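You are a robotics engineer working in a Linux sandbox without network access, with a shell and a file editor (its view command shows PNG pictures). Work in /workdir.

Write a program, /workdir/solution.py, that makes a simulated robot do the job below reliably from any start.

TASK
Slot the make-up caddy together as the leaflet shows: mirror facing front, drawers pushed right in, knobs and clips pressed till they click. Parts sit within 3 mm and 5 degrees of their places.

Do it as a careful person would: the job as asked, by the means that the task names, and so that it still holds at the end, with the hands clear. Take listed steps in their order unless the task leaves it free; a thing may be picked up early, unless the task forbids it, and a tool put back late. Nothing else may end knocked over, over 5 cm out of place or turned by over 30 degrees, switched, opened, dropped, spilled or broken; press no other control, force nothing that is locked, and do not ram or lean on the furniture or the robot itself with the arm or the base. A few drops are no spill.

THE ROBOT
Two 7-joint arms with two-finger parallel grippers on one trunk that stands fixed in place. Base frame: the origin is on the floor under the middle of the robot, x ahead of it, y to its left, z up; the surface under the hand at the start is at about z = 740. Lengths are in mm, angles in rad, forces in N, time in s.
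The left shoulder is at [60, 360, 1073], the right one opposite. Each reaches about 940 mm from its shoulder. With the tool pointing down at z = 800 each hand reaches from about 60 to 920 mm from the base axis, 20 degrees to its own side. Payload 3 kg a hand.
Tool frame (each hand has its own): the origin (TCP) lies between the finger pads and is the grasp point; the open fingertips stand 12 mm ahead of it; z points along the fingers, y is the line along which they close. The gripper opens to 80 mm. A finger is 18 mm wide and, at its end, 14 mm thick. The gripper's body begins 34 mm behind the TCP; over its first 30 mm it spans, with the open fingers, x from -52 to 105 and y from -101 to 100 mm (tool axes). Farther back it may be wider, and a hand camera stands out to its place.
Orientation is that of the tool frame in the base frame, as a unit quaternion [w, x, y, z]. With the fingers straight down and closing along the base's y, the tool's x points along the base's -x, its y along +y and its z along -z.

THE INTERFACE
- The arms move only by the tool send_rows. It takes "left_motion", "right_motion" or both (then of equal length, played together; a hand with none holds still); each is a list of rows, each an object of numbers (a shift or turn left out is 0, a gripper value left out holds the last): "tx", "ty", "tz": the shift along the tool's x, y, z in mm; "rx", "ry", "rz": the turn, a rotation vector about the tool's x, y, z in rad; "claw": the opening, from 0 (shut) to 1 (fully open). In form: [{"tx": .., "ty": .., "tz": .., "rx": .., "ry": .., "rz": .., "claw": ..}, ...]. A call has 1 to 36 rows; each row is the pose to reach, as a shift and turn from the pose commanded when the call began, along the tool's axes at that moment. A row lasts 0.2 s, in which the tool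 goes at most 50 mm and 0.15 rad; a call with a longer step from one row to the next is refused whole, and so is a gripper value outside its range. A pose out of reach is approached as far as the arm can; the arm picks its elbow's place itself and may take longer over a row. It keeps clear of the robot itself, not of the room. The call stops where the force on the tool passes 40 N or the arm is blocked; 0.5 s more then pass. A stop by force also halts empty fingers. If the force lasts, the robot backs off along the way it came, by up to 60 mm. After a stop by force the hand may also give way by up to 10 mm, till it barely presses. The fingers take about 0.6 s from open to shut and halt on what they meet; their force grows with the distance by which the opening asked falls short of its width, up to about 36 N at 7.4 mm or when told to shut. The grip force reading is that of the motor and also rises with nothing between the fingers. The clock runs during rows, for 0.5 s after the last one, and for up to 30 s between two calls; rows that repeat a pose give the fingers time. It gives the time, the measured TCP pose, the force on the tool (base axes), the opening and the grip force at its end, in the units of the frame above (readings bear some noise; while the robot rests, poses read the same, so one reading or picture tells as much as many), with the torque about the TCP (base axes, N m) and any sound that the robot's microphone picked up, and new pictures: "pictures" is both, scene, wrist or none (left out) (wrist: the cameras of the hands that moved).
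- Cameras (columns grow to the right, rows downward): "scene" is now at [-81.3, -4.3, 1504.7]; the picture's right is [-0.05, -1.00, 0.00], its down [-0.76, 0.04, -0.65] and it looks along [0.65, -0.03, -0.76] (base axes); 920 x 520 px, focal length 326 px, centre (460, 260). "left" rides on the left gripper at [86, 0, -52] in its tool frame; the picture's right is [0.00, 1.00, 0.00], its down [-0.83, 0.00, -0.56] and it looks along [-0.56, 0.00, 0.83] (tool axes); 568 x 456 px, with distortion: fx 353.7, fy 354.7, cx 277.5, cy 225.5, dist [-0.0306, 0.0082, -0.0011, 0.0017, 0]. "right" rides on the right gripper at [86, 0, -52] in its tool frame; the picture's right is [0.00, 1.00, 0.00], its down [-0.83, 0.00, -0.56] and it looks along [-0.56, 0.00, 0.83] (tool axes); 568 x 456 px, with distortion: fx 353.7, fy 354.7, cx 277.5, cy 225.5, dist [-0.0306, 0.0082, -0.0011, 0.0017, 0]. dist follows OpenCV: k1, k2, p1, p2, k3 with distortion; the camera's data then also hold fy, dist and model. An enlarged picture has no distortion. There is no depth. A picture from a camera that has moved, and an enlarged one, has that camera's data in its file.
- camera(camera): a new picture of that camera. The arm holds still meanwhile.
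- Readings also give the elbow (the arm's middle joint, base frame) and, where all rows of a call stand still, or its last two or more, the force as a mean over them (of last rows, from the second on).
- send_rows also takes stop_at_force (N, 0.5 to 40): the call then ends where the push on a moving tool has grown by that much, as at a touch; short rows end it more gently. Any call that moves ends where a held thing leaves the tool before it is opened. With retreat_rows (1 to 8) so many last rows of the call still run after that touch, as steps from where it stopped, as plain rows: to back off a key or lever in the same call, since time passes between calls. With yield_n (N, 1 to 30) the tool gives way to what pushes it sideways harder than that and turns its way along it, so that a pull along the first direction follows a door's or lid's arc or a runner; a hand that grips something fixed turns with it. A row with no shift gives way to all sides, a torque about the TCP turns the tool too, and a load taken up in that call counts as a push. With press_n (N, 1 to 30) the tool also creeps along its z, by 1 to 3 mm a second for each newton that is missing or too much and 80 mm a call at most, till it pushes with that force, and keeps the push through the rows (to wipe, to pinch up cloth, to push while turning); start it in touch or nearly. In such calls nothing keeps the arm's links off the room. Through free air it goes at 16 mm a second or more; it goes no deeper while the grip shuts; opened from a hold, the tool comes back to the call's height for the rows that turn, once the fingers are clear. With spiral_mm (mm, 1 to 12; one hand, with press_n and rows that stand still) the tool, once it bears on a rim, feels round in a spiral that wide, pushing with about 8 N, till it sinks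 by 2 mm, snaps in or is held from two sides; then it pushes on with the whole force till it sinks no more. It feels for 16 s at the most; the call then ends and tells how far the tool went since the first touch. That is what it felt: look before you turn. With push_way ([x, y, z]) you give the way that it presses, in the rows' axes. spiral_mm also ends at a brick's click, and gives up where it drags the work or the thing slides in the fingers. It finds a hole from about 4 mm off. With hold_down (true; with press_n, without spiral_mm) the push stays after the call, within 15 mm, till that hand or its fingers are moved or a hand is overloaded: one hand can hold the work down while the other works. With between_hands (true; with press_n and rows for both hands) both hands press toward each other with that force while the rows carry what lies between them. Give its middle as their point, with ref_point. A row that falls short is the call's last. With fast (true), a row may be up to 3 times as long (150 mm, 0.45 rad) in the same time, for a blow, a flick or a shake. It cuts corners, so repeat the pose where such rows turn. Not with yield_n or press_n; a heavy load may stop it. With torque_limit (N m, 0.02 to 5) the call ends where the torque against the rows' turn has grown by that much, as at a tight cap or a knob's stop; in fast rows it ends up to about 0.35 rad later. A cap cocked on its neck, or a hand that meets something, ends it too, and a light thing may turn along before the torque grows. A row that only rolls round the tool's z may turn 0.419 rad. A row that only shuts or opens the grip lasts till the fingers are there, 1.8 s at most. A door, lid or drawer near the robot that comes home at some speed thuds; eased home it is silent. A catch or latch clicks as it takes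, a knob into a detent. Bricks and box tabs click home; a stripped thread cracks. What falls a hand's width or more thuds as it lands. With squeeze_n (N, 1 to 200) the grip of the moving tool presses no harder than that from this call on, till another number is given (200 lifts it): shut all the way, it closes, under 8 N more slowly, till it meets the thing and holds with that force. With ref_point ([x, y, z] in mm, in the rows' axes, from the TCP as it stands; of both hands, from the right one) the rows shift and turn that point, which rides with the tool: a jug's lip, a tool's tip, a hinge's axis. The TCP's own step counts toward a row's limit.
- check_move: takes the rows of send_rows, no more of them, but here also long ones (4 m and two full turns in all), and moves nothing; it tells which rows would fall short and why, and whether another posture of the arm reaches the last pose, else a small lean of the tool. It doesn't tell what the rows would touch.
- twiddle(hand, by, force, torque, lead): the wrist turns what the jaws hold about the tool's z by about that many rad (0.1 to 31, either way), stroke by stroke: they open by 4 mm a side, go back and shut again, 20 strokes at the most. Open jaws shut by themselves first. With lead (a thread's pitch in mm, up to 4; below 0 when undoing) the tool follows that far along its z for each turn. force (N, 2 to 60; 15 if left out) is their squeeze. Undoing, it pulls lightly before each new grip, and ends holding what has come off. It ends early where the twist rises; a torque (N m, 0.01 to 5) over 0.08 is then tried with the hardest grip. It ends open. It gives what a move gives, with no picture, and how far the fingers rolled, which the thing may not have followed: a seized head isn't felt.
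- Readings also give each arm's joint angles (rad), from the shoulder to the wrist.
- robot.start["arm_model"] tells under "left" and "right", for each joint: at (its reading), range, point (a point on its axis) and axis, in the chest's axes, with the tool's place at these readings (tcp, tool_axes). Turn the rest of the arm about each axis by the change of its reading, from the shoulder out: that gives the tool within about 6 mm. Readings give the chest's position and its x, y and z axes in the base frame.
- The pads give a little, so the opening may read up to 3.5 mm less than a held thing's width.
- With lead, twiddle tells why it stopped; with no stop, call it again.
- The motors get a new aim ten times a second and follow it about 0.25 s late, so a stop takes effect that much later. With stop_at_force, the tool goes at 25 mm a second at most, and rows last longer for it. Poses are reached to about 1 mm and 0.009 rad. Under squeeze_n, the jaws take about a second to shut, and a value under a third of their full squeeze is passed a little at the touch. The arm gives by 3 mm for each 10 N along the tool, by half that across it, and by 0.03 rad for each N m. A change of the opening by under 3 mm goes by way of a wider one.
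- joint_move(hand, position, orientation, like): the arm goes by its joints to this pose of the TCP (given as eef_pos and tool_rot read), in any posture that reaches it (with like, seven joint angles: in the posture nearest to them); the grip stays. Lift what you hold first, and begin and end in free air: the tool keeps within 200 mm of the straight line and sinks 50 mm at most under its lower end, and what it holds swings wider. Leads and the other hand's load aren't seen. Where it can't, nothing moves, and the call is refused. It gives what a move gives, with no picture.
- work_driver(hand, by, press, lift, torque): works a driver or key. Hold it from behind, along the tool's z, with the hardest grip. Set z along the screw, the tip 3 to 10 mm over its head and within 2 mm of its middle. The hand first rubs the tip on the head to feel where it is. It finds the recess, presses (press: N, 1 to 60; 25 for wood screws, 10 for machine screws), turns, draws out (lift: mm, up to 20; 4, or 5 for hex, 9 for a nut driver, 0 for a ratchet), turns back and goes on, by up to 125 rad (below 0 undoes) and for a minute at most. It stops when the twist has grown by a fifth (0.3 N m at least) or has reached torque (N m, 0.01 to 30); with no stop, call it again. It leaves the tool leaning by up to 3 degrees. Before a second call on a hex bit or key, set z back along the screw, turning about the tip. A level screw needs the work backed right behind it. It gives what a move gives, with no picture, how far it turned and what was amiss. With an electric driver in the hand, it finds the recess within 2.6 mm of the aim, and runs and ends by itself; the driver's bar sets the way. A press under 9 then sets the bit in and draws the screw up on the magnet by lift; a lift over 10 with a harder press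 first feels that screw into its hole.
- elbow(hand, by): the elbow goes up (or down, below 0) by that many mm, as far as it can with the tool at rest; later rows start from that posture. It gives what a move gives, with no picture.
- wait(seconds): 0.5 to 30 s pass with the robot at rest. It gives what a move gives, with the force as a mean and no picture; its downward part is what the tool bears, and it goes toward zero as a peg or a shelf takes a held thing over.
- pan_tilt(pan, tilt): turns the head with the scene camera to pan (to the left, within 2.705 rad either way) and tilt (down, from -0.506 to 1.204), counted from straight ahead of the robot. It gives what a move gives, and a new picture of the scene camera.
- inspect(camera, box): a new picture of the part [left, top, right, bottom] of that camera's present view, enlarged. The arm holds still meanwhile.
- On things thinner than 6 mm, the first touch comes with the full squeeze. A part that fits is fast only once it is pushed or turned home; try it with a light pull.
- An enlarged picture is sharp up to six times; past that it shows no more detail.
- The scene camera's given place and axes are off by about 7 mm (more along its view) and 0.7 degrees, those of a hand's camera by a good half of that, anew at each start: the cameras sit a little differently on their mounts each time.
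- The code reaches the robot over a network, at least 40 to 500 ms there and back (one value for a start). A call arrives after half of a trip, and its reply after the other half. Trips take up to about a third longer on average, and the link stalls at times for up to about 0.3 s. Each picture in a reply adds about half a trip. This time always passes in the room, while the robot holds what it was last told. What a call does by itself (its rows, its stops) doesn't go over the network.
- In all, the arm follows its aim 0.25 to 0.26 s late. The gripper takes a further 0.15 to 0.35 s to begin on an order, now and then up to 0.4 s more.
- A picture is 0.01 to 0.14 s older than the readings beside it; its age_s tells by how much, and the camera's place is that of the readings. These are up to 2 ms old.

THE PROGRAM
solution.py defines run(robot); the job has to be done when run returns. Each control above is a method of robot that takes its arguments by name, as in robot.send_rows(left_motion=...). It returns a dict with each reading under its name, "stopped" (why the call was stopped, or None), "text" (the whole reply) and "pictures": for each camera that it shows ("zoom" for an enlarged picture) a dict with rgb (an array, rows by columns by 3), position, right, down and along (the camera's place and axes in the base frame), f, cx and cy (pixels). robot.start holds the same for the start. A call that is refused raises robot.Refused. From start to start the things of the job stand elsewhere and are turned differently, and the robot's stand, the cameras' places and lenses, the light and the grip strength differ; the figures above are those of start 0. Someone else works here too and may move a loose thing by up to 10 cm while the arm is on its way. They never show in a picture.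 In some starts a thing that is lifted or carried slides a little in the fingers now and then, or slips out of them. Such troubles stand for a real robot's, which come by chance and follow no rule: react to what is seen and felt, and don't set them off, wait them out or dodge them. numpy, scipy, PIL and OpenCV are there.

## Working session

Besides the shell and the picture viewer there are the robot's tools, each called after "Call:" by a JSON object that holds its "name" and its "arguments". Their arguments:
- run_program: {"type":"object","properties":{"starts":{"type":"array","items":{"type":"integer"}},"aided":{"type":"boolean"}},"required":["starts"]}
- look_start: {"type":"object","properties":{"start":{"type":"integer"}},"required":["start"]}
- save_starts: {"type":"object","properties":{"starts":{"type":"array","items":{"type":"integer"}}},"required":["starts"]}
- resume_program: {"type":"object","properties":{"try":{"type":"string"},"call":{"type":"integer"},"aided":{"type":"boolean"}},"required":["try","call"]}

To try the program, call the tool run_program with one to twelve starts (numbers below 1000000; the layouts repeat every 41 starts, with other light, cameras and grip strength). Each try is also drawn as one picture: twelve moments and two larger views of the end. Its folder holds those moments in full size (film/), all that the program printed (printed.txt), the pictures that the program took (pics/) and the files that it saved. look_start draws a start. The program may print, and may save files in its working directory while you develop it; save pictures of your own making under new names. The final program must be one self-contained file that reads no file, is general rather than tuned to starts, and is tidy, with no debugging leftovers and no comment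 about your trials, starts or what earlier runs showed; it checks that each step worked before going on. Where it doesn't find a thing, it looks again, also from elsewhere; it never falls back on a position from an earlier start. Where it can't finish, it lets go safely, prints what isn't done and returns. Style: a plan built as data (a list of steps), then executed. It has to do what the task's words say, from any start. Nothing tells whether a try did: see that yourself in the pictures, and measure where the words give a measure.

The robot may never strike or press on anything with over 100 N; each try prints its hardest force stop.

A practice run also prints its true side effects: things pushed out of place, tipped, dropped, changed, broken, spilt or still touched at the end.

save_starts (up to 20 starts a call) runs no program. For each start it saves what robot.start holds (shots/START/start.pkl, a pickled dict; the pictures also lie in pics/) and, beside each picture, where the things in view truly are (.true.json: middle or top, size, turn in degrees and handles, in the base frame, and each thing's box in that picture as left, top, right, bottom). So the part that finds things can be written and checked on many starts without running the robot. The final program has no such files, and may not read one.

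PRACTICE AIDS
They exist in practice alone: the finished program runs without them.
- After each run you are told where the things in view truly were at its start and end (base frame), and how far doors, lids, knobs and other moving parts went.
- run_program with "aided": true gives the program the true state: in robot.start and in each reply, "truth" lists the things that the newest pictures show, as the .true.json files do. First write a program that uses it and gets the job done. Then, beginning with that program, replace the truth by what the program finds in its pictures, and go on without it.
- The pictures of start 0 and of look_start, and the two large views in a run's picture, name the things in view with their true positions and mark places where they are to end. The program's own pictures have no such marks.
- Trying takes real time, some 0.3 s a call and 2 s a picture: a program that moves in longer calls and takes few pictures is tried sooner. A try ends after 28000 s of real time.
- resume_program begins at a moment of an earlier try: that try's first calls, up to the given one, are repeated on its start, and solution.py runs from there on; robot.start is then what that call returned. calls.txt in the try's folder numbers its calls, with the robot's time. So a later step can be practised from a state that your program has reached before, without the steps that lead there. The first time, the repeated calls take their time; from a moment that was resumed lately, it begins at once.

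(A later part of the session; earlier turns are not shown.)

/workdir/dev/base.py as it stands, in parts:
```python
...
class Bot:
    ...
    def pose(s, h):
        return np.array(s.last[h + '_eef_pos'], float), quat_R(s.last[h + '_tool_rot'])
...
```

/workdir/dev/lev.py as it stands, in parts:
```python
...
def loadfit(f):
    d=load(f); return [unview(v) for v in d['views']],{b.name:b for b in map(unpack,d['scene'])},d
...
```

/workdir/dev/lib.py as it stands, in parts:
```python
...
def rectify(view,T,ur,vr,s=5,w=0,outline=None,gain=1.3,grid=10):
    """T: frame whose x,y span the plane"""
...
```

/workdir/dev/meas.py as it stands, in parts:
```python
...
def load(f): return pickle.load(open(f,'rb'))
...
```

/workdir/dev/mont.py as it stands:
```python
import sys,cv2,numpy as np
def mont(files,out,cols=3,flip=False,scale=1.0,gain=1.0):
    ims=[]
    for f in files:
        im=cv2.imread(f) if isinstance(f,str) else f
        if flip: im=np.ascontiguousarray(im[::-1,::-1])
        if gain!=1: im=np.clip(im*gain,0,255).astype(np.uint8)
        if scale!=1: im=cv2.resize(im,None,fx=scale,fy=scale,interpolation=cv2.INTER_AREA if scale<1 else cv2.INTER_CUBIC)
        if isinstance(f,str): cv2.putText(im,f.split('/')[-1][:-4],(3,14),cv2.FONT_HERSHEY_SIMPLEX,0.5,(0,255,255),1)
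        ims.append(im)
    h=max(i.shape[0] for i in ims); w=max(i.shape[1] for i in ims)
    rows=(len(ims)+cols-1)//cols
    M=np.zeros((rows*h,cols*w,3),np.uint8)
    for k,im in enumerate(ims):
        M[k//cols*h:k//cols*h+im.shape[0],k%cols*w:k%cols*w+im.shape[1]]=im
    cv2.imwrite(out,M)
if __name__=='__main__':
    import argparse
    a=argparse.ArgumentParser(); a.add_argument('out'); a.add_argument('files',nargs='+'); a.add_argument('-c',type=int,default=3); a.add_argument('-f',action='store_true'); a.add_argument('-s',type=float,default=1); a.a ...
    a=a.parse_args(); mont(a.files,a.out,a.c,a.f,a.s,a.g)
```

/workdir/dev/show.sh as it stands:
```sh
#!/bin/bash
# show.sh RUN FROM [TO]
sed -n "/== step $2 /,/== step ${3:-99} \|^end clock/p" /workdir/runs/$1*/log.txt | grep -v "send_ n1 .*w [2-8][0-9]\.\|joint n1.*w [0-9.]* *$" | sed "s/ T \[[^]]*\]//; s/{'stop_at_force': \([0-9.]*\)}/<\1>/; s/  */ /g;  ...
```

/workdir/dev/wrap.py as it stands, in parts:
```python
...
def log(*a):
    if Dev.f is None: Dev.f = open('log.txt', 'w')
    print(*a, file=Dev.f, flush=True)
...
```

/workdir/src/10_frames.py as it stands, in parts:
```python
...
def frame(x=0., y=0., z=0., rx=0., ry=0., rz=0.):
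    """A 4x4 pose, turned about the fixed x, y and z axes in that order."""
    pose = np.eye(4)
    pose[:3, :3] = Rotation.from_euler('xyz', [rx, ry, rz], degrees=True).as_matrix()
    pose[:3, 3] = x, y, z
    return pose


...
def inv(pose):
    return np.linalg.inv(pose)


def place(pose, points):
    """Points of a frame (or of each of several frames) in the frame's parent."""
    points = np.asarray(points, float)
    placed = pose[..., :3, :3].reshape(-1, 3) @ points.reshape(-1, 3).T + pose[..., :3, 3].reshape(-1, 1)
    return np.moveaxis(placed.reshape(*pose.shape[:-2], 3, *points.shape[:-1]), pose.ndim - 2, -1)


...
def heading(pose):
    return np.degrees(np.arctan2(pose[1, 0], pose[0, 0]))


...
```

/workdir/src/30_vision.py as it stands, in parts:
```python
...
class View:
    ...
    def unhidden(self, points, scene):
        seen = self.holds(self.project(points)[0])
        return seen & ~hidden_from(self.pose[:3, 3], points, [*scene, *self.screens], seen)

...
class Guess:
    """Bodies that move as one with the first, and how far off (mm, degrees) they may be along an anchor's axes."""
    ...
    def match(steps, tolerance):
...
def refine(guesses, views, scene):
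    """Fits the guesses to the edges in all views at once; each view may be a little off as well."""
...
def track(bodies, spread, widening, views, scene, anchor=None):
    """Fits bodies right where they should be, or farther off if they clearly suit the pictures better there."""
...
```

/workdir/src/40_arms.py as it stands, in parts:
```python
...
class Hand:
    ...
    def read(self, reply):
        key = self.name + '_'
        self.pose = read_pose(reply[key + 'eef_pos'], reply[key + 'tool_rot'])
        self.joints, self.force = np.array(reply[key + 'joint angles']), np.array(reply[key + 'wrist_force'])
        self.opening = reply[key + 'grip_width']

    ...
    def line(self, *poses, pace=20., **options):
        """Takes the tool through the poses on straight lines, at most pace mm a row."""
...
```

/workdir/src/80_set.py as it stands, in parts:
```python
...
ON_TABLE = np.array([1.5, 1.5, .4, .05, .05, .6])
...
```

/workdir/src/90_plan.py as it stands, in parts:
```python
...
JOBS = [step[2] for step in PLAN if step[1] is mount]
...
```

```bash
cd /workdir; cat dev/replay.py; cat dev/t16.py; cat dev/lib.py | head -40; du -sh runs; df -h . | tail -1; grep -h "seek" runs/03*/log.txt | grep "views [23]" | wc -l
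```

```text
"""dry run from a saved state: python dev/replay.py RUN STEP [N]"""
import sys
RUN,K=sys.argv[1],int(sys.argv[2]); N=int(sys.argv[3]) if len(sys.argv)>3 and sys.argv[3][0]!='-' else 1
sys.argv=[a for a in sys.argv if a[0]=='-']; sys.argv.insert(0,'x')
exec(open('/workdir/dev/dry.py').read())
st=load(glob.glob(f'/workdir/runs/{RUN}*/state{K:02d}.pkl')[0]); n=int(glob.glob(f'/workdir/runs/{RUN}*')[0].split('start')[1])
begin(n%41%30)
B.things={nm:Body(nm,eval(s),l) for nm,s,l,p in st['things']}
for nm,s,l,p in st['things']: B[nm].parent=B.things.get(p)
set_racks(B,st['racks'])
_j=Hand.jump
def jump(h,pose,q):
    P=h.arm.forward(np.linspace(h.joints,q,20))[0][:,:3,3]
    builtins.print('      jump',h.name,h.pose[:3,3],h.joints,'->',pose[:3,3],pose[:3,2],q,'low',P[:,2].min().round()); _j(h,pose,q)
Hand.jump=jump
for label,action,*args in PLAN[K:K+N]:
    R.label=label; builtins.print(label); action(B,*args)
"""re-run logged seeks: t16.py PATTERN RUNGLOB"""
import os,sys,resource
os.environ['OMP_NUM_THREADS']=os.environ['OPENBLAS_NUM_THREADS']='1'
exec(open('/workdir/dev/lev.py').read().split("if __name__")[0])
import re
rss=lambda: resource.getrusage(resource.RUSAGE_SELF).ru_maxrss//1024
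print('rss',rss())
class B: work_area=Bench.work_area
for r in sorted(glob.glob(f'runs/{sys.argv[2]}')):
  for l in open(f'{r}/log.txt'):
    m=re.match(r'  (f\d+) .* seek '+sys.argv[1],l)
    if m:
        views,sc,d=loadfit(f'{r}/{m[1]}.pkl'); n,s=d['find']; b=Body(n,eval(s)); B.racks=d['racks']
        group=[b]+[Body(n,eval(s),p,b) for n,s,p in d['riders']]
        t=time.time(); q,p=seek(group,views,list(sc.values()),d['spot'],d['radius'],B().work_area,d['hint'])
        print(r[5:],m[1],n,len(views),f'{q:.2f} {time.time()-t:.1f}s',untwist(p),'was',l.split(' q ')[1].strip(),'rss',rss(),views[0].size,flush=True)
import glob,sys,pickle,time,json
import numpy as np,cv2
sys.path.insert(0,'/workdir/dev')
from mont import mont
for _f in sorted(glob.glob('/workdir/src/[0-9]*.py')):
    exec(compile(open(_f).read(),_f,'exec'))
def load(f): return pickle.load(open(f,'rb'))
def overlay(view,bodies,scene,scale=2,flip=True,gain=1.2):
    im=cv2.resize(np.clip(view.rgb[...,::-1]*gain,0,255).astype(np.uint8),None,fx=scale,fy=scale,interpolation=cv2.INTER_CUBIC)
    P,D=view.edges_of(bodies,scene)
    if len(P):
        px,d,n=view.across(P,D); off,cl=view.nearest_edge(px,n,1.5)
        ok=(cl>.3)&(abs(off)<2*np.hypot(.4,.15*view.focal/d))
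        for p,o in zip(px,ok):
            cv2.circle(im,tuple(np.int32(((p+.5)*scale-.5)*16)),int(8*scale),(0,255,0) if o else (0,0,255),-1,cv2.LINE_AA,4)
    return np.ascontiguousarray(im[::-1,::-1]) if flip and view.pose[2,1]>0 else im
def oldview(f,h,cal=True):
    import meas
    d=load('/workdir/runs/'+f+'.pkl'); p=meas.L0(f,h) if cal else d['pic']
    T=aim(p['position'],p['along'],p['down']); v=View(p,T); v.state=d['state']; v.extra=d['extra']; return v
def toolpose(st,h):
    T=np.eye(4); q=st[h+'_tool_rot']; T[:3,:3]=Rotation.from_quat([*q[1:],q[0]]).as_matrix(); T[:3,3]=st[h+'_eef_pos']; return T
np.set_printoptions(precision=2,suppress=True,linewidth=170)
def rectify(view,T,ur,vr,s=5,w=0,outline=None,gain=1.3,grid=10):
    """T: frame whose x,y span the plane"""
    u=np.arange(ur[0],ur[1],1/s); v=np.arange(vr[1],vr[0],-1/s)
    U,V=np.meshgrid(u,v); px=view.project(place(T,np.stack([U,V,U*0+w],-1)))[0].astype('f')
    im=np.clip(cv2.remap(np.ascontiguousarray(view.rgb[...,::-1]),px,None,cv2.INTER_CUBIC)*gain,0,255).astype(np.uint8)
    ov=im.copy()
    if grid:
        for a in np.arange(np.ceil(ur[0]/grid)*grid,ur[1],grid):
            c=int(round((a-ur[0])*s)); cv2.line(ov,(c,0),(c,im.shape[0]),(255,255,0),1); cv2.putText(im,f'{a:g}',(c+1,10),0,0.35,(0,255,255),1)
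        for a in np.arange(np.ceil(vr[0]/grid)*grid,vr[1],grid):
            c=int(round((vr[1]-a)*s)); cv2.line(ov,(0,c),(im.shape[1],c),(255,255,0),1); cv2.putText(im,f'{a:g}',(0,c-1),0,0.35,(0,255,255),1)
        im=cv2.addWeighted(im,.85,ov,.15,0)
    for loop in outline or []:
        p=np.c_[(loop[:,0]-ur[0])*s,(vr[1]-loop[:,1])*s]
        cv2.polylines(im,[np.int32(p*16)],True,(0,255,0),1,cv2.LINE_AA,4)
    return im
3.9G	runs
/dev/vda        252G  5.5G   76G   7% /
730
```

```bash
cd /workdir; W=165 dev/show.sh 037_start60 17 19 | head -110
```

```text
== step 17 shelf, once more calls 684 clock 1382 real 1145
#687 1391.4 r n5 [ 59.1 2.1 -47.9] -> [ 487. -217. 901.3] F [ 0.2 0.5 -0.6] w 80.2 
 f142 0.2s track base [-0.4 -0.98 -0.18 -0.01 0.01 -0.13] sup 0.79
 f143 0.0s track shelf [ 0.06 -0.1 0.37 -0.21 0.34 -0.14] sup 0.90
 PLACED shelf [ 0.05 -0.11 0.37 -0.21 0.34 -0.14] [0.39 0.42]
== step 18 upper drawer calls 694 clock 1400 real 1158
 grasp 0.1s -7.1 right upper drawer [-43.25 -27. 33. ] z [ 0. 0.34 -0.94] x [-0. -0.94 -0.34] turn 0 lean 0
 > make_room upper drawer
 grasp 0.1s -7.1 right upper drawer [-43.25 -27. 33. ] z [ 0. 0.34 -0.94] x [-0. -0.94 -0.34] turn 0 lean 0
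 > set_aside upper drawer
 grasp 0.0s -inf right upper drawer None
 grasp 0.1s -2.8 right upper drawer [ 43.25 -27. 33. ] z [ 0. 0.5 -0.87] x [0. 0.87 0.5 ] turn 0 lean 0
 grasp 0.0s -0.6 right upper drawer [ 0. 48.25 31. ] z [-0.34 0. -0.94] x [-0.94 0. 0.34] turn 0 lean 0
 f144 0.1s | upper drawer [ 0.09 -0.03 -0.07 -0.04 0.09 0.04] sup 0.93 n 376
#698 1408.1 r n1 [0 0 0] 0.19375 -> [ 606.8 -401.4 837. ] F [ 0.8 0.4 -0.4] w 15.9 
#699 1410.1 r n6 [-0. 0.1 48.1] -> [ 608. -384.9 793. ] F [ 0.3 -1. -0.2] w 15.9 
#700 1412.3 r n7 [ 0. 0. 22.] <6> -> [ 608.5 -378.5 771.2] F [ 1.1 0.2 -0.4] w 15.9 
#701 1413.6 r n1 [0 0 0] 0.0 -> [ 608.5 -378.6 771.2] F [0.3 0.4 0.4] w 3.7 
#702 1416.0 r n8 [ 9.6 -0.1 -26.3] <12> -> [ 608.8 -377.9 800.5] F [-0.7 0.1 -0.2] w 3.7 
#703 1418.2 r n7 [ 33.9 -0.4 -94.8] -> [ 609. -378.6 899. ] F [-0.2 -0.8 -0.5] w 3.6 
#705 1422.0 r n6 [-30.6 0. 83.2] -> [ 487.9 -349. 812.5] F [-0.1 0.3 0.7] w 3.5 
#706 1423.3 r n3 [-8.6 0. 23.5] -> [ 487.5 -348.6 787.7] F [ 0.3 -1. -1.1] w 3.5 
#707 1426.0 r n9 [-5.2 0. 14.1] <4> -> [ 487.7 -351.1 771.3] F [-0.1 -0.3 -0.8] w 3.8 STOP stopped in row 9 (right hand): force 
#708 1427.4 r n1 [0 0 0] 0.19375 -> [ 487.7 -351.1 771.3] F [ 0.2 0.2 -0.2] w 15.6 
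#709 1429.4 r n6 [ 0. -0. -25.] -> [ 493.2 -357.9 794. ] F [ 0.2 0.4 -0.3] w 15.6 
#710 1431.0 r n4 [ 0. -0. -45.] -> [ 502.5 -370.1 836.3] F [ 0. 0. -0.3] w 15.6 
 f145 3.9s seek upper drawer views 3 r 55 q 0.88 [ 449.42 -379.86 740.41 0.01 0.1 -51.06]
 mark upper drawer 0.02 [ 449.42 -379.86 740.41 0.12 -0.02 128.94]
 < set_aside 36s True
 grasp 0.1s -3.2 right upper drawer [ 43.25 -27. 33. ] z [ 0. 0.5 -0.87] x [0. 0.87 0.5 ] turn 0 lean 0
 < make_room 36s right
 grasp 0.1s -3.2 right upper drawer [ 43.25 -27. 33. ] z [ 0. 0.5 -0.87] x [0. 0.87 0.5 ] turn 0 lean 0
 f146 0.2s | upper drawer [ 0.16 -0.88 -0.04 0.31 0.09 0.02] sup 0.94 n 423
#723 1458.5 r n1 [0 0 0] 0.19375 -> [ 428.5 -452.6 834.1] F [-0.4 -0.1 0.1] w 16.0 
#724 1460.5 r n6 [-0.6 1. 48.1] -> [ 446.6 -438.4 791.8] F [-0.1 0.1 0. ] w 16.0 
#725 1462.7 r n7 [-0. -0. 22.] <6> -> [ 455.4 -431.2 773.1] F [-0.3 0.2 -0.3] w 16.0 
#726 1464.0 r n1 [0 0 0] 0.0 -> [ 455.3 -431.3 773. ] F [-0.3 -0.9 -0.9] w 3.5 
#727 1466.4 r n8 [ 14. -0.2 -24.2] <12> -> [ 455.4 -431.9 800.9] F [ 0.1 0. -0.5] w 3.5 
 f147 0.2s track base [ 0.44 0.85 -0.36 0.01 0.1 0.01] sup 0.79
 f148 0.1s track upper drawer [ 0.36 -0.1 -0.29 0.01 -0.21 0.36] sup 0.91
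 mark upper drawer 0.02 [ 486.18 -221.8 831.88 -0.28 -0.06 -179.64]
 sight: mates off [0.11 0.17 0.01] in hand [ 0.51 -0.12 0.08 0. -0.28 0.38]
#732 1475.9 r n9 [-4.3 0.9 30.7] <6> -> [ 531.8 -236.7 835.8] F [ 0.3 0.3 -0.9] w 3.5 
 f149 0.3s track base [ 0.02 -0.03 -0.24 0.05 0.09 -0.02] sup 0.82
 f150 0.1s track upper drawer [ 0.22 -0.08 -0.4 0.05 0.18 0.36] sup 0.91
 sight: mates off [-0.01 0.17 0.01] in hand [ 0.71 -0.1 -0.21 0.06 -0.15 0.37]
#735 1478.6 r n2 [-0.4 0. 0.4] <8> -> [ 532. -237.7 834.7] F [-0.7 -0.4 -1. ] w 3.5 
#736 1479.8 r n2 [ 0.2 -0.7 -0. ] <8> -> [ 532. -237.7 834.7] F [ 0.6 -0.5 -0.1] w 3.5 
#737 1481.0 r n2 [ 0.2 -0.7 -0. ] <8> -> [ 530.8 -236.8 834.6] F [ 0. 0.3 -0.3] w 3.5 
#738 1482.1 r n2 [-0.2 -0.1 -0.3] <8> -> [ 530.2 -237.6 834.5] F [ 0.3 -1.1 0. ] w 3.5 
#739 1490.1 r n36 [58.9 0.3 34.2] <8> -> [ 527.7 -168.2 834.6] F [ 0.2 -0.2 -0.2] w 3.5 
#740 1491.5 r n3 [3.4 0. 2. ] <8> -> [ 527.7 -164.3 835.2] F [-0.6 -0.3 -0.2] w 3.5 
#741 1492.8 r n1 [0 0 0] 0.19375 -> [ 527.7 -164.4 835.2] F [ 0.2 -0.2 -0.3] w 15.7 
#742 1494.8 r n6 [ -0. 0. -25.] -> [ 527.5 -178.2 857.5] F [0.5 0. 0.8] w 15.7 
#743 1496.4 r n4 [ -0. 0. -45.] -> [ 528.6 -201.9 894.5] F [ 0.1 0.7 -0.4] w 15.7 
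 f151 1.2s track base [-0.67 0.22 -0.28 0.04 -0.01 0.06] sup 0.77
 f152 0.0s track upper drawer [ 0.98 0.04 -1.37 -0.14 0.26 -0.03] sup 0.96
 PLACED upper drawer [ -0.88 -40.57 0.44 0.14 0.22 -0.02] [40.62 0.26]
 > push_home right upper drawer
 grasp 0.6s -1.5 right upper drawer [ 27. -61.26 30.5 ] z [ 0. 0.87 -0.5 ] x [0. 0.5 0.87] turn 0 lean 0
#749 1506.4 r n1 [0 0 0] 0.0 -> [ 513. -247.2 851.3] F [0.1 0. 0.2] w 0.2 
#750 1508.4 r n6 [ 0. -0. 40.] -> [ 512. -213.1 832.3] F [-0.4 -0.3 0.7] w 0.2 
#751 1515.0 r n29 [27.2 -0. 47.3] <8> -> [ 511.8 -156.7 832.7] F [-0.3 -1.6 0.4] w 0.2 
#752 1516.6 r n4 [-3.8 0.4 -8.4] -> [ 513.2 -167.3 833.1] F [-0.4 0.2 0.2] w 0.2 
#753 1518.2 r n4 [ -0. -0. -60.] -> [ 513.8 -218.5 860.6] F [-0.3 -0.7 -0.4] w 0.2 
 < push_home 20s None
 f153 1.5s track base [0.7 3.26 0.23 0.03 0.15 1.06] sup 0.81
 f154 0.1s track upper drawer [ 0.52 -0.34 -0.06 1.19 0.23 0.29] sup 0.85
 PLACED upper drawer [-0.44 0.04 0.38 1.33 0.45 0.27] [0.62 1.43]
== step 19 lower knob calls 757 clock 1522 real 1270
```

```bash
cd /workdir; grep -n "PLACED shelf\|track shelf\|== step\|TROUBLE" runs/037_start60/log.txt | sed -n '15,80p' | cut -c1-170; sed -n 1,30p dev/lev.py
```

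```text
648:== step 14 shelf calls 525 clock 1080 real 909
668:TROUBLE the shelf slipped out of the fingers
687:== step 14 shelf calls 557 clock 1144 real 952
709:  f121 0.0s track shelf [ 0.35  0.14  0.07 -0.08 -0.16  0.25] sup 0.89
726:  f123 0.0s track shelf [-0.04 -0.41 -0.35  0.19  0.08  0.04] sup 0.92
727:  PLACED shelf [  0.35 -37.06   0.13   0.12  -0.19   0.07] [37.07  0.24]
743:  f125 0.0s track shelf [-0.43 -0.11 -0.25 -0.2   0.04 -0.21] sup 0.95
744:  PLACED shelf [-0.09 -0.12 -0.12 -0.07 -0.15 -0.14] [0.19 0.22]
745:== step 15 window board calls 603 clock 1231 real 1019
788:== step 16 lower drawer calls 636 clock 1292 real 1067
850:== step 17 shelf, once more calls 684 clock 1382 real 1145
859:  f143 0.0s track shelf [ 0.06 -0.1   0.37 -0.21  0.34 -0.14] sup 0.90
860:  PLACED shelf [ 0.05 -0.11  0.37 -0.21  0.34 -0.14] [0.39 0.42]
861:== step 18 upper drawer calls 694 clock 1400 real 1158
943:== step 19 lower knob calls 757 clock 1522 real 1270
964:TROUBLE the lower knob slipped out of the fingers
982:== step 19 lower knob calls 789 clock 1586 real 1319
1039:== step 20 upper knob calls 839 clock 1686 real 1422
1144:TROUBLE the upper knob is not held as it has to be
1151:== step 20 upper knob calls 897 clock 1845 real 1554
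1570:== step 21 mirror calls 1125 clock 2428 real 2040
1592:TROUBLE dev drop
1616:== step 21 mirror calls 1163 clock 2503 real 2092
1626:== step 22 right clip calls 1172 clock 2521 real 2102
1664:TROUBLE there is no room to grip the right clip
1672:== step 22 right clip calls 1204 clock 2580 real 2140
1725:== step 23 left clip calls 1243 clock 2645 real 2201
1809:== step 24 cup calls 1307 clock 2763 real 2294
1852:== step 25 look it over calls 1340 clock 2834 real 2347
1880:  f238 0.1s track shelf [ 0.05 -1.68 -0.05  0.07 -0.09  0.18] sup 1.00
1881:  PLACED shelf [ 0.06 -1.68 -0.05  0.07 -0.1   0.18] [1.69 0.21]
exec(open('/workdir/dev/lib.py').read())
def unpack(t):
    n,s,p=t
    if s is None: return Body(n,Shape(None,[dict(SURROUNDINGS)[n]],step=0),p) if n in dict(SURROUNDINGS) else None
    return Body(n, eval(s) if isinstance(s,str) else Shape(None,[Balls(*s)],step=0), p)
def unview(d):
    return View(dict(rgb=cv2.imdecode(d['png'],1),f=d['f'],cx=d['c'][0],cy=d['c'][1]),d['pose'],[b for b in map(unpack,d['screens']) if b],d['cast'])
def loadfit(f):
    d=load(f); return [unview(v) for v in d['views']],{b.name:b for b in map(unpack,d['scene'])},d
if __name__=='__main__':
  import collections
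  res=collections.defaultdict(list)
  for f in sorted(glob.glob('runs/017_start*/f0[4-9]?.pkl')):
    d=load(f)
    if 'guesses' not in d or len(d['views'])<2 or len(d['guesses'])<2: continue
    views,sc,d=loadfit(f); base=sc['base']
    grp=[sc[b[0]] for b in d['guesses'][1][0]]
    for v in views:
        g=Guess([base],(.7,.7,.7,.05,.05,.2)); P0=base.pose
        refine([g],[v],list(sc.values())); B=base.pose; M=B@inv(P0); base.pose=P0
        if g.seen<120: continue
        for b in grp:
            if 'post' not in b.name: continue
            L=inv(P0)@b.pose; L2=L.copy(); L2[2,3]=0
            w=Body('w',b.shape,B@L2)
            pts,dirs=v.edges_of([w],[x for x in sc.values() if x is not b]+[w])
            if not len(pts): continue
            px,dep,n=v.across(pts,dirs); off,cl=v.nearest_edge(px,n,4)
            gz=((v.project(pts+[0,0,1])[0]-px)*n).sum(1)
            loc=place(inv(w.pose),pts)
```

View /workdir/runs/037_start60/f238.jpg

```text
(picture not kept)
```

```bash
cd /workdir; ls runs/037_start60 | grep -v "^f[0-9]\|^state"; cat > dev/t48.py <<'E'
"""shelf offset profile in all logged views of a run"""
exec(open('/workdir/dev/lev.py').read().split("if __name__")[0])
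import re
job=[j for j in JOBS if j.part=='shelf'][0]
for r in sorted(glob.glob(f'runs/{sys.argv[1]}')):
  on=False
  for l in open(f'{r}/log.txt'):
    if l.startswith('== step'): step=l.split(' calls')[0]; on=int(l.split()[2])>=16
    m=re.match(r'  (f\d+) .* track base',l)
    if m and on:
        views,sc,d=loadfit(f'{r}/{m[1]}.pkl'); scene=list(sc.values())
        grp=[sc[b[0]] for b in d['guesses'][0][0]]
        track(grp,ON_TABLE,(6,6,1,1,1,6),views,scene)
        s=sc['shelf']; out=[]
        for y in (0,-2,-4,-6,-8):
            s.pose=sc['base'].pose@job.pose((0,y,0))
            g=Guess([s],(.5,1,.3,.3,.3,.5),frame(*s.middle)@frame(rz=heading(sc['base'].pose))); refine([g],views,scene)
            out.append(f'{y+g.step[1]:5.1f} {g.support:.2f} n{g.seen:3d}')
        print(r[5:],step[8:30],m[1],len(views),' | '.join(out),flush=True)
E
python dev/t48.py 037_start60
```

```text
calls.txt
film
film.png
log.txt
pics
printed.txt
solution.py
037_start60 16 lower drawer f134 2  -0.2 0.99 n 73 |  -2.8 0.58 n 76 |  -3.5 0.49 n 75 |  -5.9 0.44 n 75 |  -8.2 0.36 n 77
037_start60 16 lower drawer f136 2  -0.0 0.12 n  1 |  -2.3 0.28 n 29 |  -4.1 0.36 n 55 |  -5.8 0.35 n 54 |  -8.6 0.30 n 56
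037_start60 16 lower drawer f138 2   0.3 0.86 n208 |   0.1 0.87 n207 |  -3.4 0.76 n204 |  -6.9 0.75 n271 |  -7.5 0.70 n271
037_start60 16 lower drawer f140 2   0.2 0.90 n292 |  -2.6 0.80 n291 |  -4.0 0.66 n319 |  -6.0 0.65 n323 |  -8.1 0.64 n320
037_start60 17 shelf, once more f142 2  -0.1 0.89 n317 |  -1.4 0.81 n313 |  -3.7 0.58 n314 |  -5.5 0.62 n314 |  -8.0 0.57 n315
037_start60 18 upper drawer f147 2   0.1 0.94 n197 |  -1.3 0.94 n211 |  -3.5 0.68 n215 |  -5.9 0.72 n218 |  -7.8 0.80 n222
037_start60 18 upper drawer f149 2  -0.0 0.95 n205 |  -1.3 0.93 n208 |  -4.3 0.74 n214 |  -6.1 0.79 n182 |  -8.9 0.74 n151
037_start60 18 upper drawer f151 2  -0.0 0.88 n 24 |  -2.0 0.88 n 16 |  -5.7 0.90 n 42 |  -5.9 0.88 n 42 |  -8.0 0.63 n 43
037_start60 18 upper drawer f153 2   0.8 0.84 n 19 |  -2.5 0.88 n 42 |  -2.7 0.88 n 42 |  -5.8 0.55 n 80 |  -7.9 0.84 n 82
037_start60 19 lower knob f156 1   0.0 0.00 n  0 |  -2.0 0.00 n  0 |  -4.0 0.00 n  0 |  -6.0 0.00 n  0 |  -8.0 0.00 n  0
037_start60 19 lower knob f160 3   0.0 0.00 n  0 |  -1.4 0.94 n 36 |  -4.2 0.90 n 49 |  -6.3 0.72 n144 |  -8.1 0.78 n160
037_start60 19 lower knob f162 3   0.0 0.00 n  0 |  -2.0 0.00 n  0 |  -3.1 1.00 n 36 |  -6.5 0.81 n147 |  -7.9 0.72 n154
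037_start60 19 lower knob f164 3   0.0 0.00 n  0 |  -2.3 1.00 n 36 |  -3.6 0.87 n 39 |  -6.4 0.73 n141 |  -8.1 0.57 n159
037_start60 20 upper knob f170 1   0.0 0.00 n  0 |  -2.0 0.00 n  0 |  -4.0 0.00 n  0 |  -6.0 0.00 n  0 |  -8.0 0.00 n  0
037_start60 20 upper knob f186 3  -1.2 0.67 n 12 |  -2.3 0.67 n 12 |  -5.1 0.46 n 24 |  -6.1 0.50 n 24 |  -8.9 0.36 n 28
037_start60 20 upper knob f188 3   0.1 0.56 n 16 |  -0.9 0.56 n 18 |  -5.1 0.68 n 50 |  -6.0 0.61 n 57 |  -6.9 0.60 n 57
037_start60 20 upper knob f190 3   0.0 0.00 n  0 |  -1.6 1.00 n 10 |  -5.3 0.97 n 40 |  -5.7 0.98 n 64 |  -8.4 0.69 n 75
037_start60 21 mirror f194 1   0.0 0.00 n  0 |  -2.0 0.00 n  0 |  -4.0 0.00 n  0 |  -6.0 0.00 n  0 |  -8.0 0.00 n  0
037_start60 21 mirror f198 2  -0.3 1.00 n 35 |  -1.0 1.00 n 42 |  -5.3 1.00 n 62 |  -5.8 0.97 n 98 |  -6.4 0.98 n105
037_start60 22 right clip f204 1   0.0 0.00 n  0 |  -2.0 0.00 n  0 |  -4.0 0.00 n  0 |  -6.0 0.00 n  0 |  -8.0 0.00 n  0
037_start60 22 right clip f206 3   0.0 0.00 n  0 |  -2.0 0.00 n  0 |  -4.0 0.00 n  0 |  -6.0 0.00 n  0 |  -8.0 0.00 n  0
037_start60 22 right clip f208 3   0.0 0.00 n  0 |  -2.0 0.00 n  0 |  -4.0 0.00 n  0 |  -6.0 0.00 n  0 |  -8.0 0.00 n  0
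037_start60 22 right clip f210 3   0.0 0.00 n  0 |  -2.1 0.12 n  2 |  -4.0 0.00 n  0 |  -6.0 0.00 n  0 |  -8.0 0.00 n  0
037_start60 23 left clip f215 3   0.0 0.00 n  0 |  -2.0 0.00 n  0 |  -4.0 0.00 n  0 |  -6.0 0.00 n  0 |  -8.0 0.00 n  0
037_start60 23 left clip f217 3   0.0 0.00 n  0 |  -2.0 0.00 n  0 |  -4.0 0.00 n  0 |  -6.0 0.00 n  0 |  -8.0 0.00 n  0
037_start60 23 left clip f219 3   0.0 0.00 n  0 |  -2.0 0.00 n  0 |  -4.0 0.00 n  0 |  -6.0 0.00 n  0 |  -8.0 0.00 n  0
037_start60 24 cup f222 2   0.0 0.00 n  0 |  -0.9 1.00 n 10 |  -5.2 1.00 n 46 |  -5.8 0.99 n 73 |  -6.2 0.96 n 77
037_start60 24 cup f224 2   0.0 0.00 n  0 |  -1.5 0.95 n 19 |  -5.9 0.97 n 77 |  -6.3 0.97 n 77 |  -6.8 0.96 n 79
037_start60 24 cup f226 2   1.4 1.00 n 15 |  -3.8 0.98 n 43 |  -5.3 0.98 n 43 |  -6.1 0.99 n 78 |  -6.9 1.00 n 79
037_start60 25 look it over f228 3  -1.3 1.00 n 13 |  -1.9 0.95 n 19 |  -2.5 0.87 n 23 |  -6.2 0.89 n132 |  -7.5 0.72 n138
```

```bash
cd /workdir; cat > dev/t49.py <<'E'
"""front strips in all logged views of a run"""
exec(open('/workdir/dev/lev.py').read().split("if __name__")[0])
import re
ims=[]
lo,hi=int(sys.argv[2]),int(sys.argv[3])
for r in sorted(glob.glob(f'runs/{sys.argv[1]}')):
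  on=False
  for l in open(f'{r}/log.txt'):
    if l.startswith('== step'): step=l.split(' calls')[0]; on=lo<=int(l.split()[2])<=hi
    m=re.match(r'  (f\d+) .* track base',l)
    if m and on:
        views,sc,d=loadfit(f'{r}/{m[1]}.pkl'); scene=list(sc.values())
        grp=[sc[b[0]] for b in d['guesses'][0][0]]
        track(grp,ON_TABLE,(6,6,1,1,1,6),views,scene); B=sc['base'].pose
        for k,v in enumerate(views):
            pts=place(B,[(x,-56.5,46.5) for x in range(-40,41,5)])
            if v.unhidden(pts,scene).mean()<.3: continue
            e=place(inv(B),v.pose[:3,3])-[0,-55.5,46.5]
            im=rectify(v,B@frame(0,-55.5,0,rx=90),(-50,50),(32,58),s=5,grid=0,gain=1.7)
            for z in (44,49): cv2.line(im,(0,(58-z)*5),(25,(58-z)*5),(0,255,0),1)
            cv2.putText(im,f'{r[-2:]} {step[8:24]} {m[1]}.{k} tan {e[2]/-e[1]:.2f}',(30,12),0,.45,(0,255,255),1); ims.append(im)
while len(ims)%3: ims.append(ims[0]*0)
cv2.imwrite('pics/strips.png',np.vstack([np.hstack(ims[i:i+3]) for i in range(0,len(ims),3)])); print(len(ims))
E
python dev/t49.py 037_start60 18 25
```

```text
24
```

View /workdir/pics/strips.png

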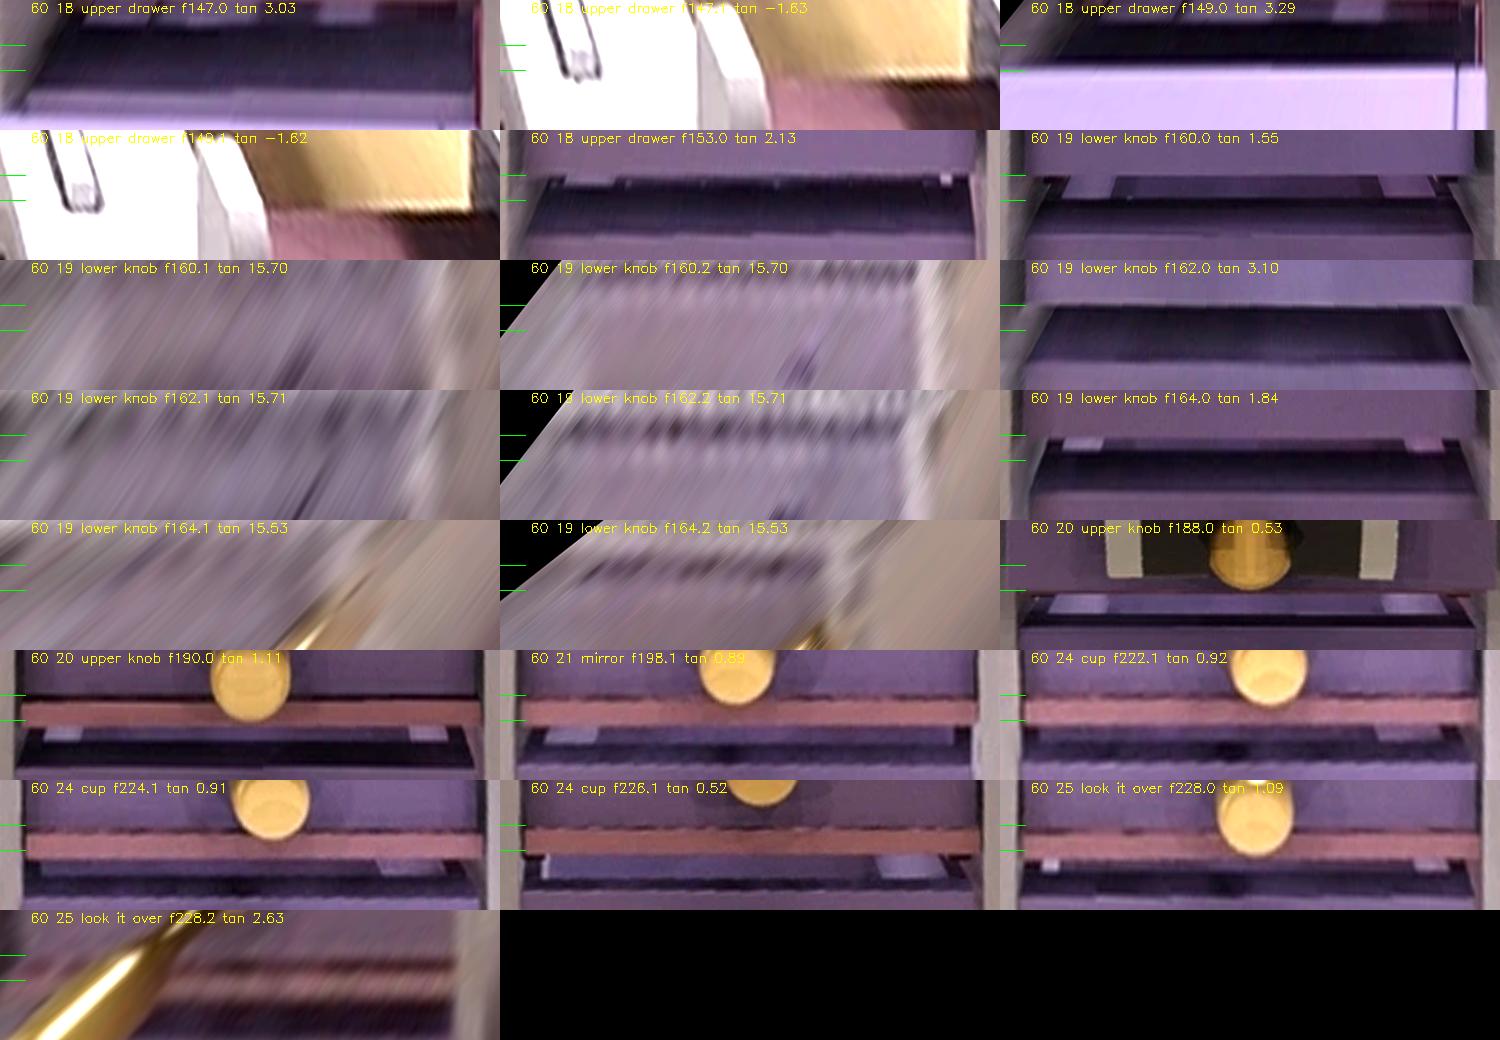

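```bash
cd /workdir; awk '/f188/,/f191/' runs/037_start60/log.txt | sed "s/ T \[[^]]*\]//; s/  */ /g" | cut -c1-220; grep -n "PLACED" runs/037_start60/log.txt | tail -20 | cut -c1-120; cat src/40_arms.py | sed -n 120,280p
```

```text
 f188 0.2s track base [ 0.34 0.03 0.05 0.14 0.07 -0.01] sup 0.82
 f189 0.6s track upper knob [-0.27 0.23 -0.09 -0.07 -0.06 0.03] sup 0.70
 sight: mates off [-0.66 -1.48 -1.31] in hand [-0.64 0.28 1.12 -0.09 -0.76 0. ]
 grasp 0.2s -1.2 left back board [ 0. 13.76 74. ] z [-0. -0.87 -0.5 ] x [ 0. 0.5 -0.87] turn 0 lean 0
#1101 2387.7 l joint n1 [0 0 0] -> [ 496.2 -67.8 1011.3] F [-0.4 -0.1 -1.1] w 80.0 
#1102 2389.9 l joint n1 [0 0 0] -> [481.9 23.6 945.1] F [-0.3 0.1 0. ] w 80.0 
#1103 2391.9 l send_ n6 [84.9 0.1 49.3] -> [480.8 23. 848.3] F [ 0.8 0.1 -0.2] w 80.0 
#1104 2393.7 l send_ n1 [0 0 0] 0.0 -> [480.8 23. 848.4] F [ 0.3 0.4 -0.1] w 0.1 
#1105 2395.4 l send_ n5 [ 0. 0. 40.] -> [482.7 -11. 826.5] F [0.7 1.1 0.3] w 0.1 
#1106 2398.9 l send_ n17 [-7.5 0. 13. ] {'stop_at_force': 2} -> [483.6 -21.9 827.1] F [ 0.4 -0.2 1.3] w 0.1 STOP stopped in row 14 (left hand): force 
#1107 2400.1 r send_ n2 [ 0.8 -0.2 0.5] {'stop_at_force': 8} -> [ 489. -171. 828.7] F [-0.5 -0.4 0.2] w 12.2 
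#1108 2401.2 r send_ n2 [ 0.7 -0.1 0.1] {'stop_at_force': 8} -> [ 488.4 -172.1 827.2] F [ 0.3 -0.2 0.1] w 12.2 
#1109 2402.5 r send_ n2 [ 0.1 -0.4 -0.6] {'stop_at_force': 8} -> [ 488.6 -173.4 828.5] F [-0.5 0.1 -0.1] w 12.2 
#1110 2403.6 r send_ n2 [-0.5 -0.3 0.2] {'stop_at_force': 8} -> [ 489.4 -172.5 828.3] F [-0.2 -0.5 1. ] w 12.2 
#1111 2407.2 r send_ n14 [-23.7 0. 3.9] {'stop_at_force': 20} -> [ 490.4 -152. 829.2] F [ -0.2 -13.4 5. ] w 12.2 heard=snap
#1112 2408.8 r send_ n4 [ 3.5 -1.9 -1.4] -> [ 490.7 -153.1 829.3] F [ 0.1 -5. 2.3] w 12.2 
#1113 2410.5 l send_ n5 [ 7.7 1.2 -11.5] -> [484.9 -8.3 826.2] F [-0.7 -0.1 0. ] w 0.1 
#1114 2412.1 l send_ n4 [ -0. 0. -60.] -> [482.4 44.4 854.8] F [ 0.4 -0.1 0.5] w 0.1 
#1115 2413.5 r send_ n1 [0 0 0] 0.325 -> [ 490.5 -152.2 828.1] F [-0.2 -0.4 0.9] w 26.2 
#1116 2415.7 r send_ n7 [ -0. 0. -25.] -> [ 492. -156.7 852.9] F [-0.4 -0.4 0.1] w 26.2 
#1117 2417.3 r send_ n4 [ -0. 0. -45.] -> [ 491.8 -163.3 898.3] F [ 0.7 1. -0.1] w 26.2 
#1118 2419.3 r send_ n1 [0 0 0] 1.0 -> [ 491.8 -163.2 898.3] F [ 0.3 0.3 -0.4] w 79.8 
#1119 2421.8 l send_ n6 [-76.2 0.4 -45.1] -> [484. 44.3 943.4] F [0.5 0.8 0.9] w 0.1 
#1120 2423.9 l joint n1 [0 0 0] -> [ 554.1 -72.4 1017.9] F [0.7 0. 0.5] w 0.1 
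#1121 2426.0 l joint n1 [0 0 0] -> [ 638.4 -83.1 1059.9] F [ 0.4 -0.4 0.3] w 0.1 
#1122 2427.6 l send_ n1 [0 0 0] 1.0 -> [ 638. -83.2 1060.8] F [ 0. -0.6 -0.3] w 80.1 
 f190 0.3s track base [ 1. -1.65 -0.05 -0.02 0.12 0.22] sup 0.79
 f191 0.4s track upper knob [-1.05 1.62 0.3 -0.67 0. -0.26] sup 0.88
1851:  PLACED cup [-0.98  0.45 -0.34  0.24  0.14 -0.41] [0.95 0.5 ]
1863:  PLACED right post wall [-0.01 -0.19 -0.27  0.03 -0.19  0.09] [0.44 0.21]
1865:  PLACED left post wall [-0.43 -0.21 -0.26 -0.09  0.3  -0.06] [0.29 0.32]
1867:  PLACED right side wall [ 0.16 -0.05 -0.41  0.15 -0.26 -0.1 ] [0.44 0.31]
1869:  PLACED left side wall [-0.5   0.03 -0.51  0.35  0.13 -0.11] [0.69 0.39]
1871:  PLACED back board [-0.01  0.42  0.07  0.55 -0.08 -0.09] [0.11 0.56]
1873:  PLACED right pocket front [-0.39 -0.13 -0.13  0.14  0.03  0.1 ] [0.44 0.18]
1875:  PLACED left pocket front [-0.07 -0.22 -0.22  0.06 -0.38 -0.32] [0.38 0.5 ]
1877:  PLACED right divider [-0.09  0.09  0.45  0.57 -0.1   0.05] [0.51 0.58]
1879:  PLACED left divider [-0.43 -0.3  -0.26 -0.09  0.15  0.09] [0.51 0.2 ]
1881:  PLACED shelf [ 0.06 -1.68 -0.05  0.07 -0.1   0.18] [1.69 0.21]
1883:  PLACED window board [ 0.04 -0.3   0.   -0.01 -0.13  0.04] [0.3  0.14]
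1885:  PLACED lower drawer [-0.59 -1.34 -0.67 -2.   -0.22 -0.07] [1.18 2.01]
1887:  PLACED upper drawer [-0.39 -0.29  0.14 -0.56  0.    0.04] [0.43 0.57]
1889:  PLACED lower knob [-0.56 -2.24 -0.18 -0.11 -0.01  0.1 ] [2.31 0.15]
1891:  PLACED upper knob [-0.08 -0.94  0.13  0.2   0.01  0.26] [0.95 0.33]
1893:  PLACED mirror [ 0.08 -0.13  0.57  0.28  0.12 -0.02] [0.67 0.3 ]
1895:  PLACED right clip [-0.41 -0.16 -0.13 -0.55 -0.25  0.37] [0.47 0.71]
1897:  PLACED left clip [-0.11  0.03  0.02 -0.67 -0.69  0.14] [0.21 0.97]
1899:  PLACED cup [-0.15 -0.4   0.01 -0.29 -0.29 -0.89] [0.42 0.98]
        self.side = np.sign(self.arm.points[0, 1])
        self.read(start)
        self.aimed = self.pose      # the pose that it was last told to take
        self.working_on = None      # the part that a click is put down to
        self.camera = Camera(name, robot, start['pictures'][name], self.pose)

    def read(self, reply):
        key = self.name + '_'
        self.pose = read_pose(reply[key + 'eef_pos'], reply[key + 'tool_rot'])
        self.joints, self.force = np.array(reply[key + 'joint angles']), np.array(reply[key + 'wrist_force'])
        self.opening = reply[key + 'grip_width']

    def call(self, control, **arguments):
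        """Uses a control of the robot, and tells whether it ran to its end."""
        try:
            self.reply = getattr(self.robot, control)(**arguments)
        except self.robot.Refused as refusal:
            raise Refusal(f'{control} was refused: {refusal}')
        for hand in (self, self.other):
            hand.read(self.reply)
        if self.working_on and 'snap' in str(self.reply.get('heard')):
            self.working_on.clicked = True
        if self.reply['stopped']:
            self.aimed = self.pose
        for hand in (self, self.other):
            if hand.load and hand.opening < 1.2:
                part, hand.load, self.aimed = hand.load, None, self.pose
                part.lose()
                raise Trouble(f'the {part.name} slipped out of the fingers')
        return not self.reply['stopped']

    def rows(self, rows, **options):
        return self.call('send_rows', **{self.name + '_motion': rows}, **options)

    def line(self, *poses, pace=20., **options):
        """Takes the tool through the poses on straight lines, at most pace mm a row."""
        path = [self.aimed]
        for pose in poses:
            path.extend(between(path[-1], pose, pace, min(pace / 3 + .5, 6)))
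        for first in range(0, len(path) - 1, 35):
            steps = untwist(inv(path[first]) @ np.array(path[first + 1:first + 36])) * np.repeat([1, np.pi / 180], 3)
            rows = [dict(zip(('tx', 'ty', 'tz', 'rx', 'ry', 'rz'), step)) for step in steps.tolist()]
            if not self.rows(rows + rows[-1:], **options):
                return False
            self.aimed = path[first + len(rows)]
        if gap(self.aimed, self.pose)[0] > 6 + .4 * np.linalg.norm(self.force):
            self.aimed = self.pose
            return False
        return True

    def trim(self, goal, within=.7):
        """Takes the tool to a goal near by, and tries again while it ends too far off."""
        for attempt in range(4):
            if np.all(np.less(gap(goal, self.pose), (within, .36 * within))):
                break
            if attempt:
                self.aimed = self.aimed @ twist(untwist(inv(self.aimed) @ self.pose) / 2)
            if not self.line(goal, pace=4, stop_at_force=8):
                break

    def ease(self):
        """Takes the push off whatever the hand bears on."""
        if np.linalg.norm(self.force) > 5:
            self.line(self.pose, pace=2)

    def swing(self, pose, joints):
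        """Goes to a pose by the joints, in stages so short that the way is known."""
        count = int((abs(joints - self.joints) * [1, 1, 1, 1, 1, 1, .5]).max() / .9) + 1
        stages = np.linspace(self.joints, joints, count + 1)[1:]
        for stage in zip([*self.arm.forward(stages)[0][:-1], pose], stages):
            self.jump(*stage)

    def jump(self, pose, joints):
        quaternion = np.roll(Rotation.from_matrix(pose[:3, :3]).as_quat(), 1)
        try:
            arrived = self.call('joint_move', hand=self.name, position=pose[:3, 3].tolist(),
                                orientation=quaternion.tolist(), like=joints.tolist())
        except Refusal:
            self.arm.barred.append(joints)
            arrived = self.line(*self.arm.forward(np.linspace(self.joints, joints, 12)[1:-1])[0], pose)
        if not arrived:
            raise Trouble(f'the {self.name} arm was stopped on its way')
        self.aimed = pose

    def spread(self, opening):
        """Opens or shuts the fingers, and tells whether they got there or to a hold."""
        if opening and abs(opening - self.opening) < 1:
            return True
        return self.rows([{'claw': float(np.clip(opening / FULL_OPENING, 0, 1))}])

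    def bodies(self, pose=None, joints=None):
        """The fingers, the links and the hand with its camera, as they are now or at that pose."""
        pose, joints = (self.pose, self.joints) if pose is None else (pose, joints)
        centres, radii = self.arm.balls(joints[None])
        return [Body(self.name, FINGER, pose @ finger) for finger in finger_poses(self.opening)] + [
            Body(self.name, Shape(None, [Balls(centres[0], radii)], step=0), np.eye(4)),
            Body(self.name, PALM_WITH_CAMERA, pose)]

    def clearance(self, poses, joints, obstacles, within=10., opening=None):
        """How near the hand, its load and its arm come to the obstacles at each pose, up to within."""
        fingers = finger_poses(self.opening if opening is None else opening)
        skin = [PALM_WITH_CAMERA.skin, *[place(finger, FINGER.skin) for finger in fingers]]
        if self.load:
            skin.append(place(self.load.local, self.load.shape.skin))
        result = room_for(np.vstack(skin)[::5 if within > 15 else 1], poses, obstacles, within)
        centres, radii = self.arm.balls(joints)
        for body in obstacles:
            found = body.shape.nearness(place(inv(body.pose), centres.reshape(-1, 3)), within + radii.max())
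            result = np.minimum(result, (found.reshape(len(poses), -1) - radii).min(1))
        return result

    @contextmanager
    def reserved(self):
        """Meanwhile the hand is not sent out of the other's way."""
        before, self.busy = self.busy, True
        try:
            yield
        finally:
            self.busy = before

    @contextmanager
    def pretending(self, pose, joints):
        """Meanwhile the hand counts as being at that pose."""
        before, self.pose, self.joints = (self.pose, self.joints), pose, joints
        try:
            yield
        finally:
            self.pose, self.joints = before

    def picture(self, points):
        screens = self.bodies()[:2] + [Body(self.name, PALM, self.pose)] + self.other.bodies()
        return self.camera.picture(self.pose, points, screens)


class Camera:
    """A camera, and its pose on whatever carries it."""

    def __init__(self, name, robot, picture, carrier):
        self.name, self.robot, self.cast = name, robot, np.zeros(2)
        self.mount = inv(carrier) @ aim(picture['position'], picture['along'], picture['down'])
        self.focal, self.centre = picture['f'], np.array([picture['cx'], picture['cy']])
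        self.size = np.array(picture['rgb'].shape[1::-1])

    def faces(self, carrier, point):
        x, y, z = place(inv(carrier @ self.mount), point)
        return np.hypot(x, y) < .5 * z < 250

    def picture(self, carrier, points, screens):
        """An enlarged picture of the region that holds the points."""
        local = place(inv(carrier @ self.mount), points)
        pixels = local[:, :2] / np.maximum(local[:, 2:], 10) * self.focal + self.centre
        low, high = np.clip([pixels.min(0) - 10, pixels.max(0) + 10], 0, self.size)
        extent = self.size * np.clip(((high - low) / self.size).max(), 1 / 6, 1)
        corner = np.clip((low + high - extent) / 2, 0, self.size - extent)
        reply = self.robot.inspect(camera=self.name, box=[int(round(v)) for v in (*corner, *(corner + extent))])
        return View(reply['pictures']['zoom'], carrier @ self.mount, screens, self.cast)

    def balance(self, view, white, scene):
        """Learns the camera's colour cast from a white body."""
        tints = view.look_up(view.tint, view.project(view.skin_of([white], scene)[0])[0])
        self.cast = self.cast + np.clip(np.median(tints, 0) - TINTS['white'], -.1, .1)
```

```bash
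cd /workdir; sed -i 's/if v.unhidden(pts,scene).mean()<.3: continue/e=place(inv(B),v.pose[:3,3])-[0,-55.5,46.5]\n            if v.unhidden(pts,scene).mean()<.3 or not 0<e[2]\/-e[1]<1.6: continue/' dev/t49.py; python dev/t49.py '03[2-7]*' 23 25 2>&1 | tail -3
```

```text
114
```

```bash
cd /workdir; cat > dev/t49.py <<'E'
"""front strips at the end of runs: the flattest view of each"""
exec(open('/workdir/dev/lev.py').read().split("if __name__")[0])
import re
ims=[]; keep=[]
lo,hi=int(sys.argv[2]),int(sys.argv[3])
for r in sorted(glob.glob(f'runs/{sys.argv[1]}')):
  on=False; c=[]
  try: L=open(f'{r}/log.txt').readlines()
  except: continue
  for l in L:
    if l.startswith('== step'): step=l.split(' calls')[0]; on=any(w in step for w in ('mirror','clip','cup','look it'))
    m=re.match(r'  (f\d+) .* track base',l)
    if m and on:
        d=load(f'{r}/{m[1]}.pkl'); B=[p for n,s,p in d['scene'] if n=='base'][0]
        for k,v in enumerate(d['views'][:2] if 'look' not in step else d['views']):
            e=place(inv(B),v['pose'][:3,3])-[0,-55.5,46.5]
            if e[1]<0: c.append((np.hypot(e[2],.3*e[0])/-e[1],m[1],k,step))
  for t,f,k,step in sorted(c):
        views,sc,d=loadfit(f'{r}/{f}.pkl'); scene=list(sc.values()); v=views[k]
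        grp=[sc[b[0]] for b in d['guesses'][0][0]]
        track(grp,ON_TABLE,(6,6,1,1,1,6),views,scene); B=sc['base'].pose
        pts=place(B,[(x,-56.5,46.5) for x in range(-40,41,5)])
        if v.unhidden(pts,scene).mean()<.4: continue
        e=place(inv(B),v.pose[:3,3])-[0,-55.5,46.5]
        im=rectify(v,B@frame(0,-55.5,0,rx=90),(-48,48),(34,58),s=4,grid=0,gain=1.7)
        for z in (44,49): cv2.line(im,(0,(58-z)*4),(15,(58-z)*4),(0,255,0),1)
        z=44+4.7*e[2]/-e[1]; cv2.line(im,(330,int((58-z)*4)),(384,int((58-z)*4)),(0,255,255),1)
        cv2.putText(im,f'{r[5:8]}_{r.split("start")[1]} {f}.{k} tan {e[2]/-e[1]:.2f}',(20,12),0,.42,(0,255,255),1); ims.append(im); keep.append((r,f,k)); break
while len(ims)%4: ims.append(ims[0]*0)
pickle.dump(keep,open('dev/fronts.pkl','wb'))
cv2.imwrite('pics/strips.png',np.vstack([np.hstack(ims[i:i+4]) for i in range(0,len(ims),4)])); print(len(ims))
E
python dev/t49.py '03[0-7]*' 21 25
```

```text
24
```

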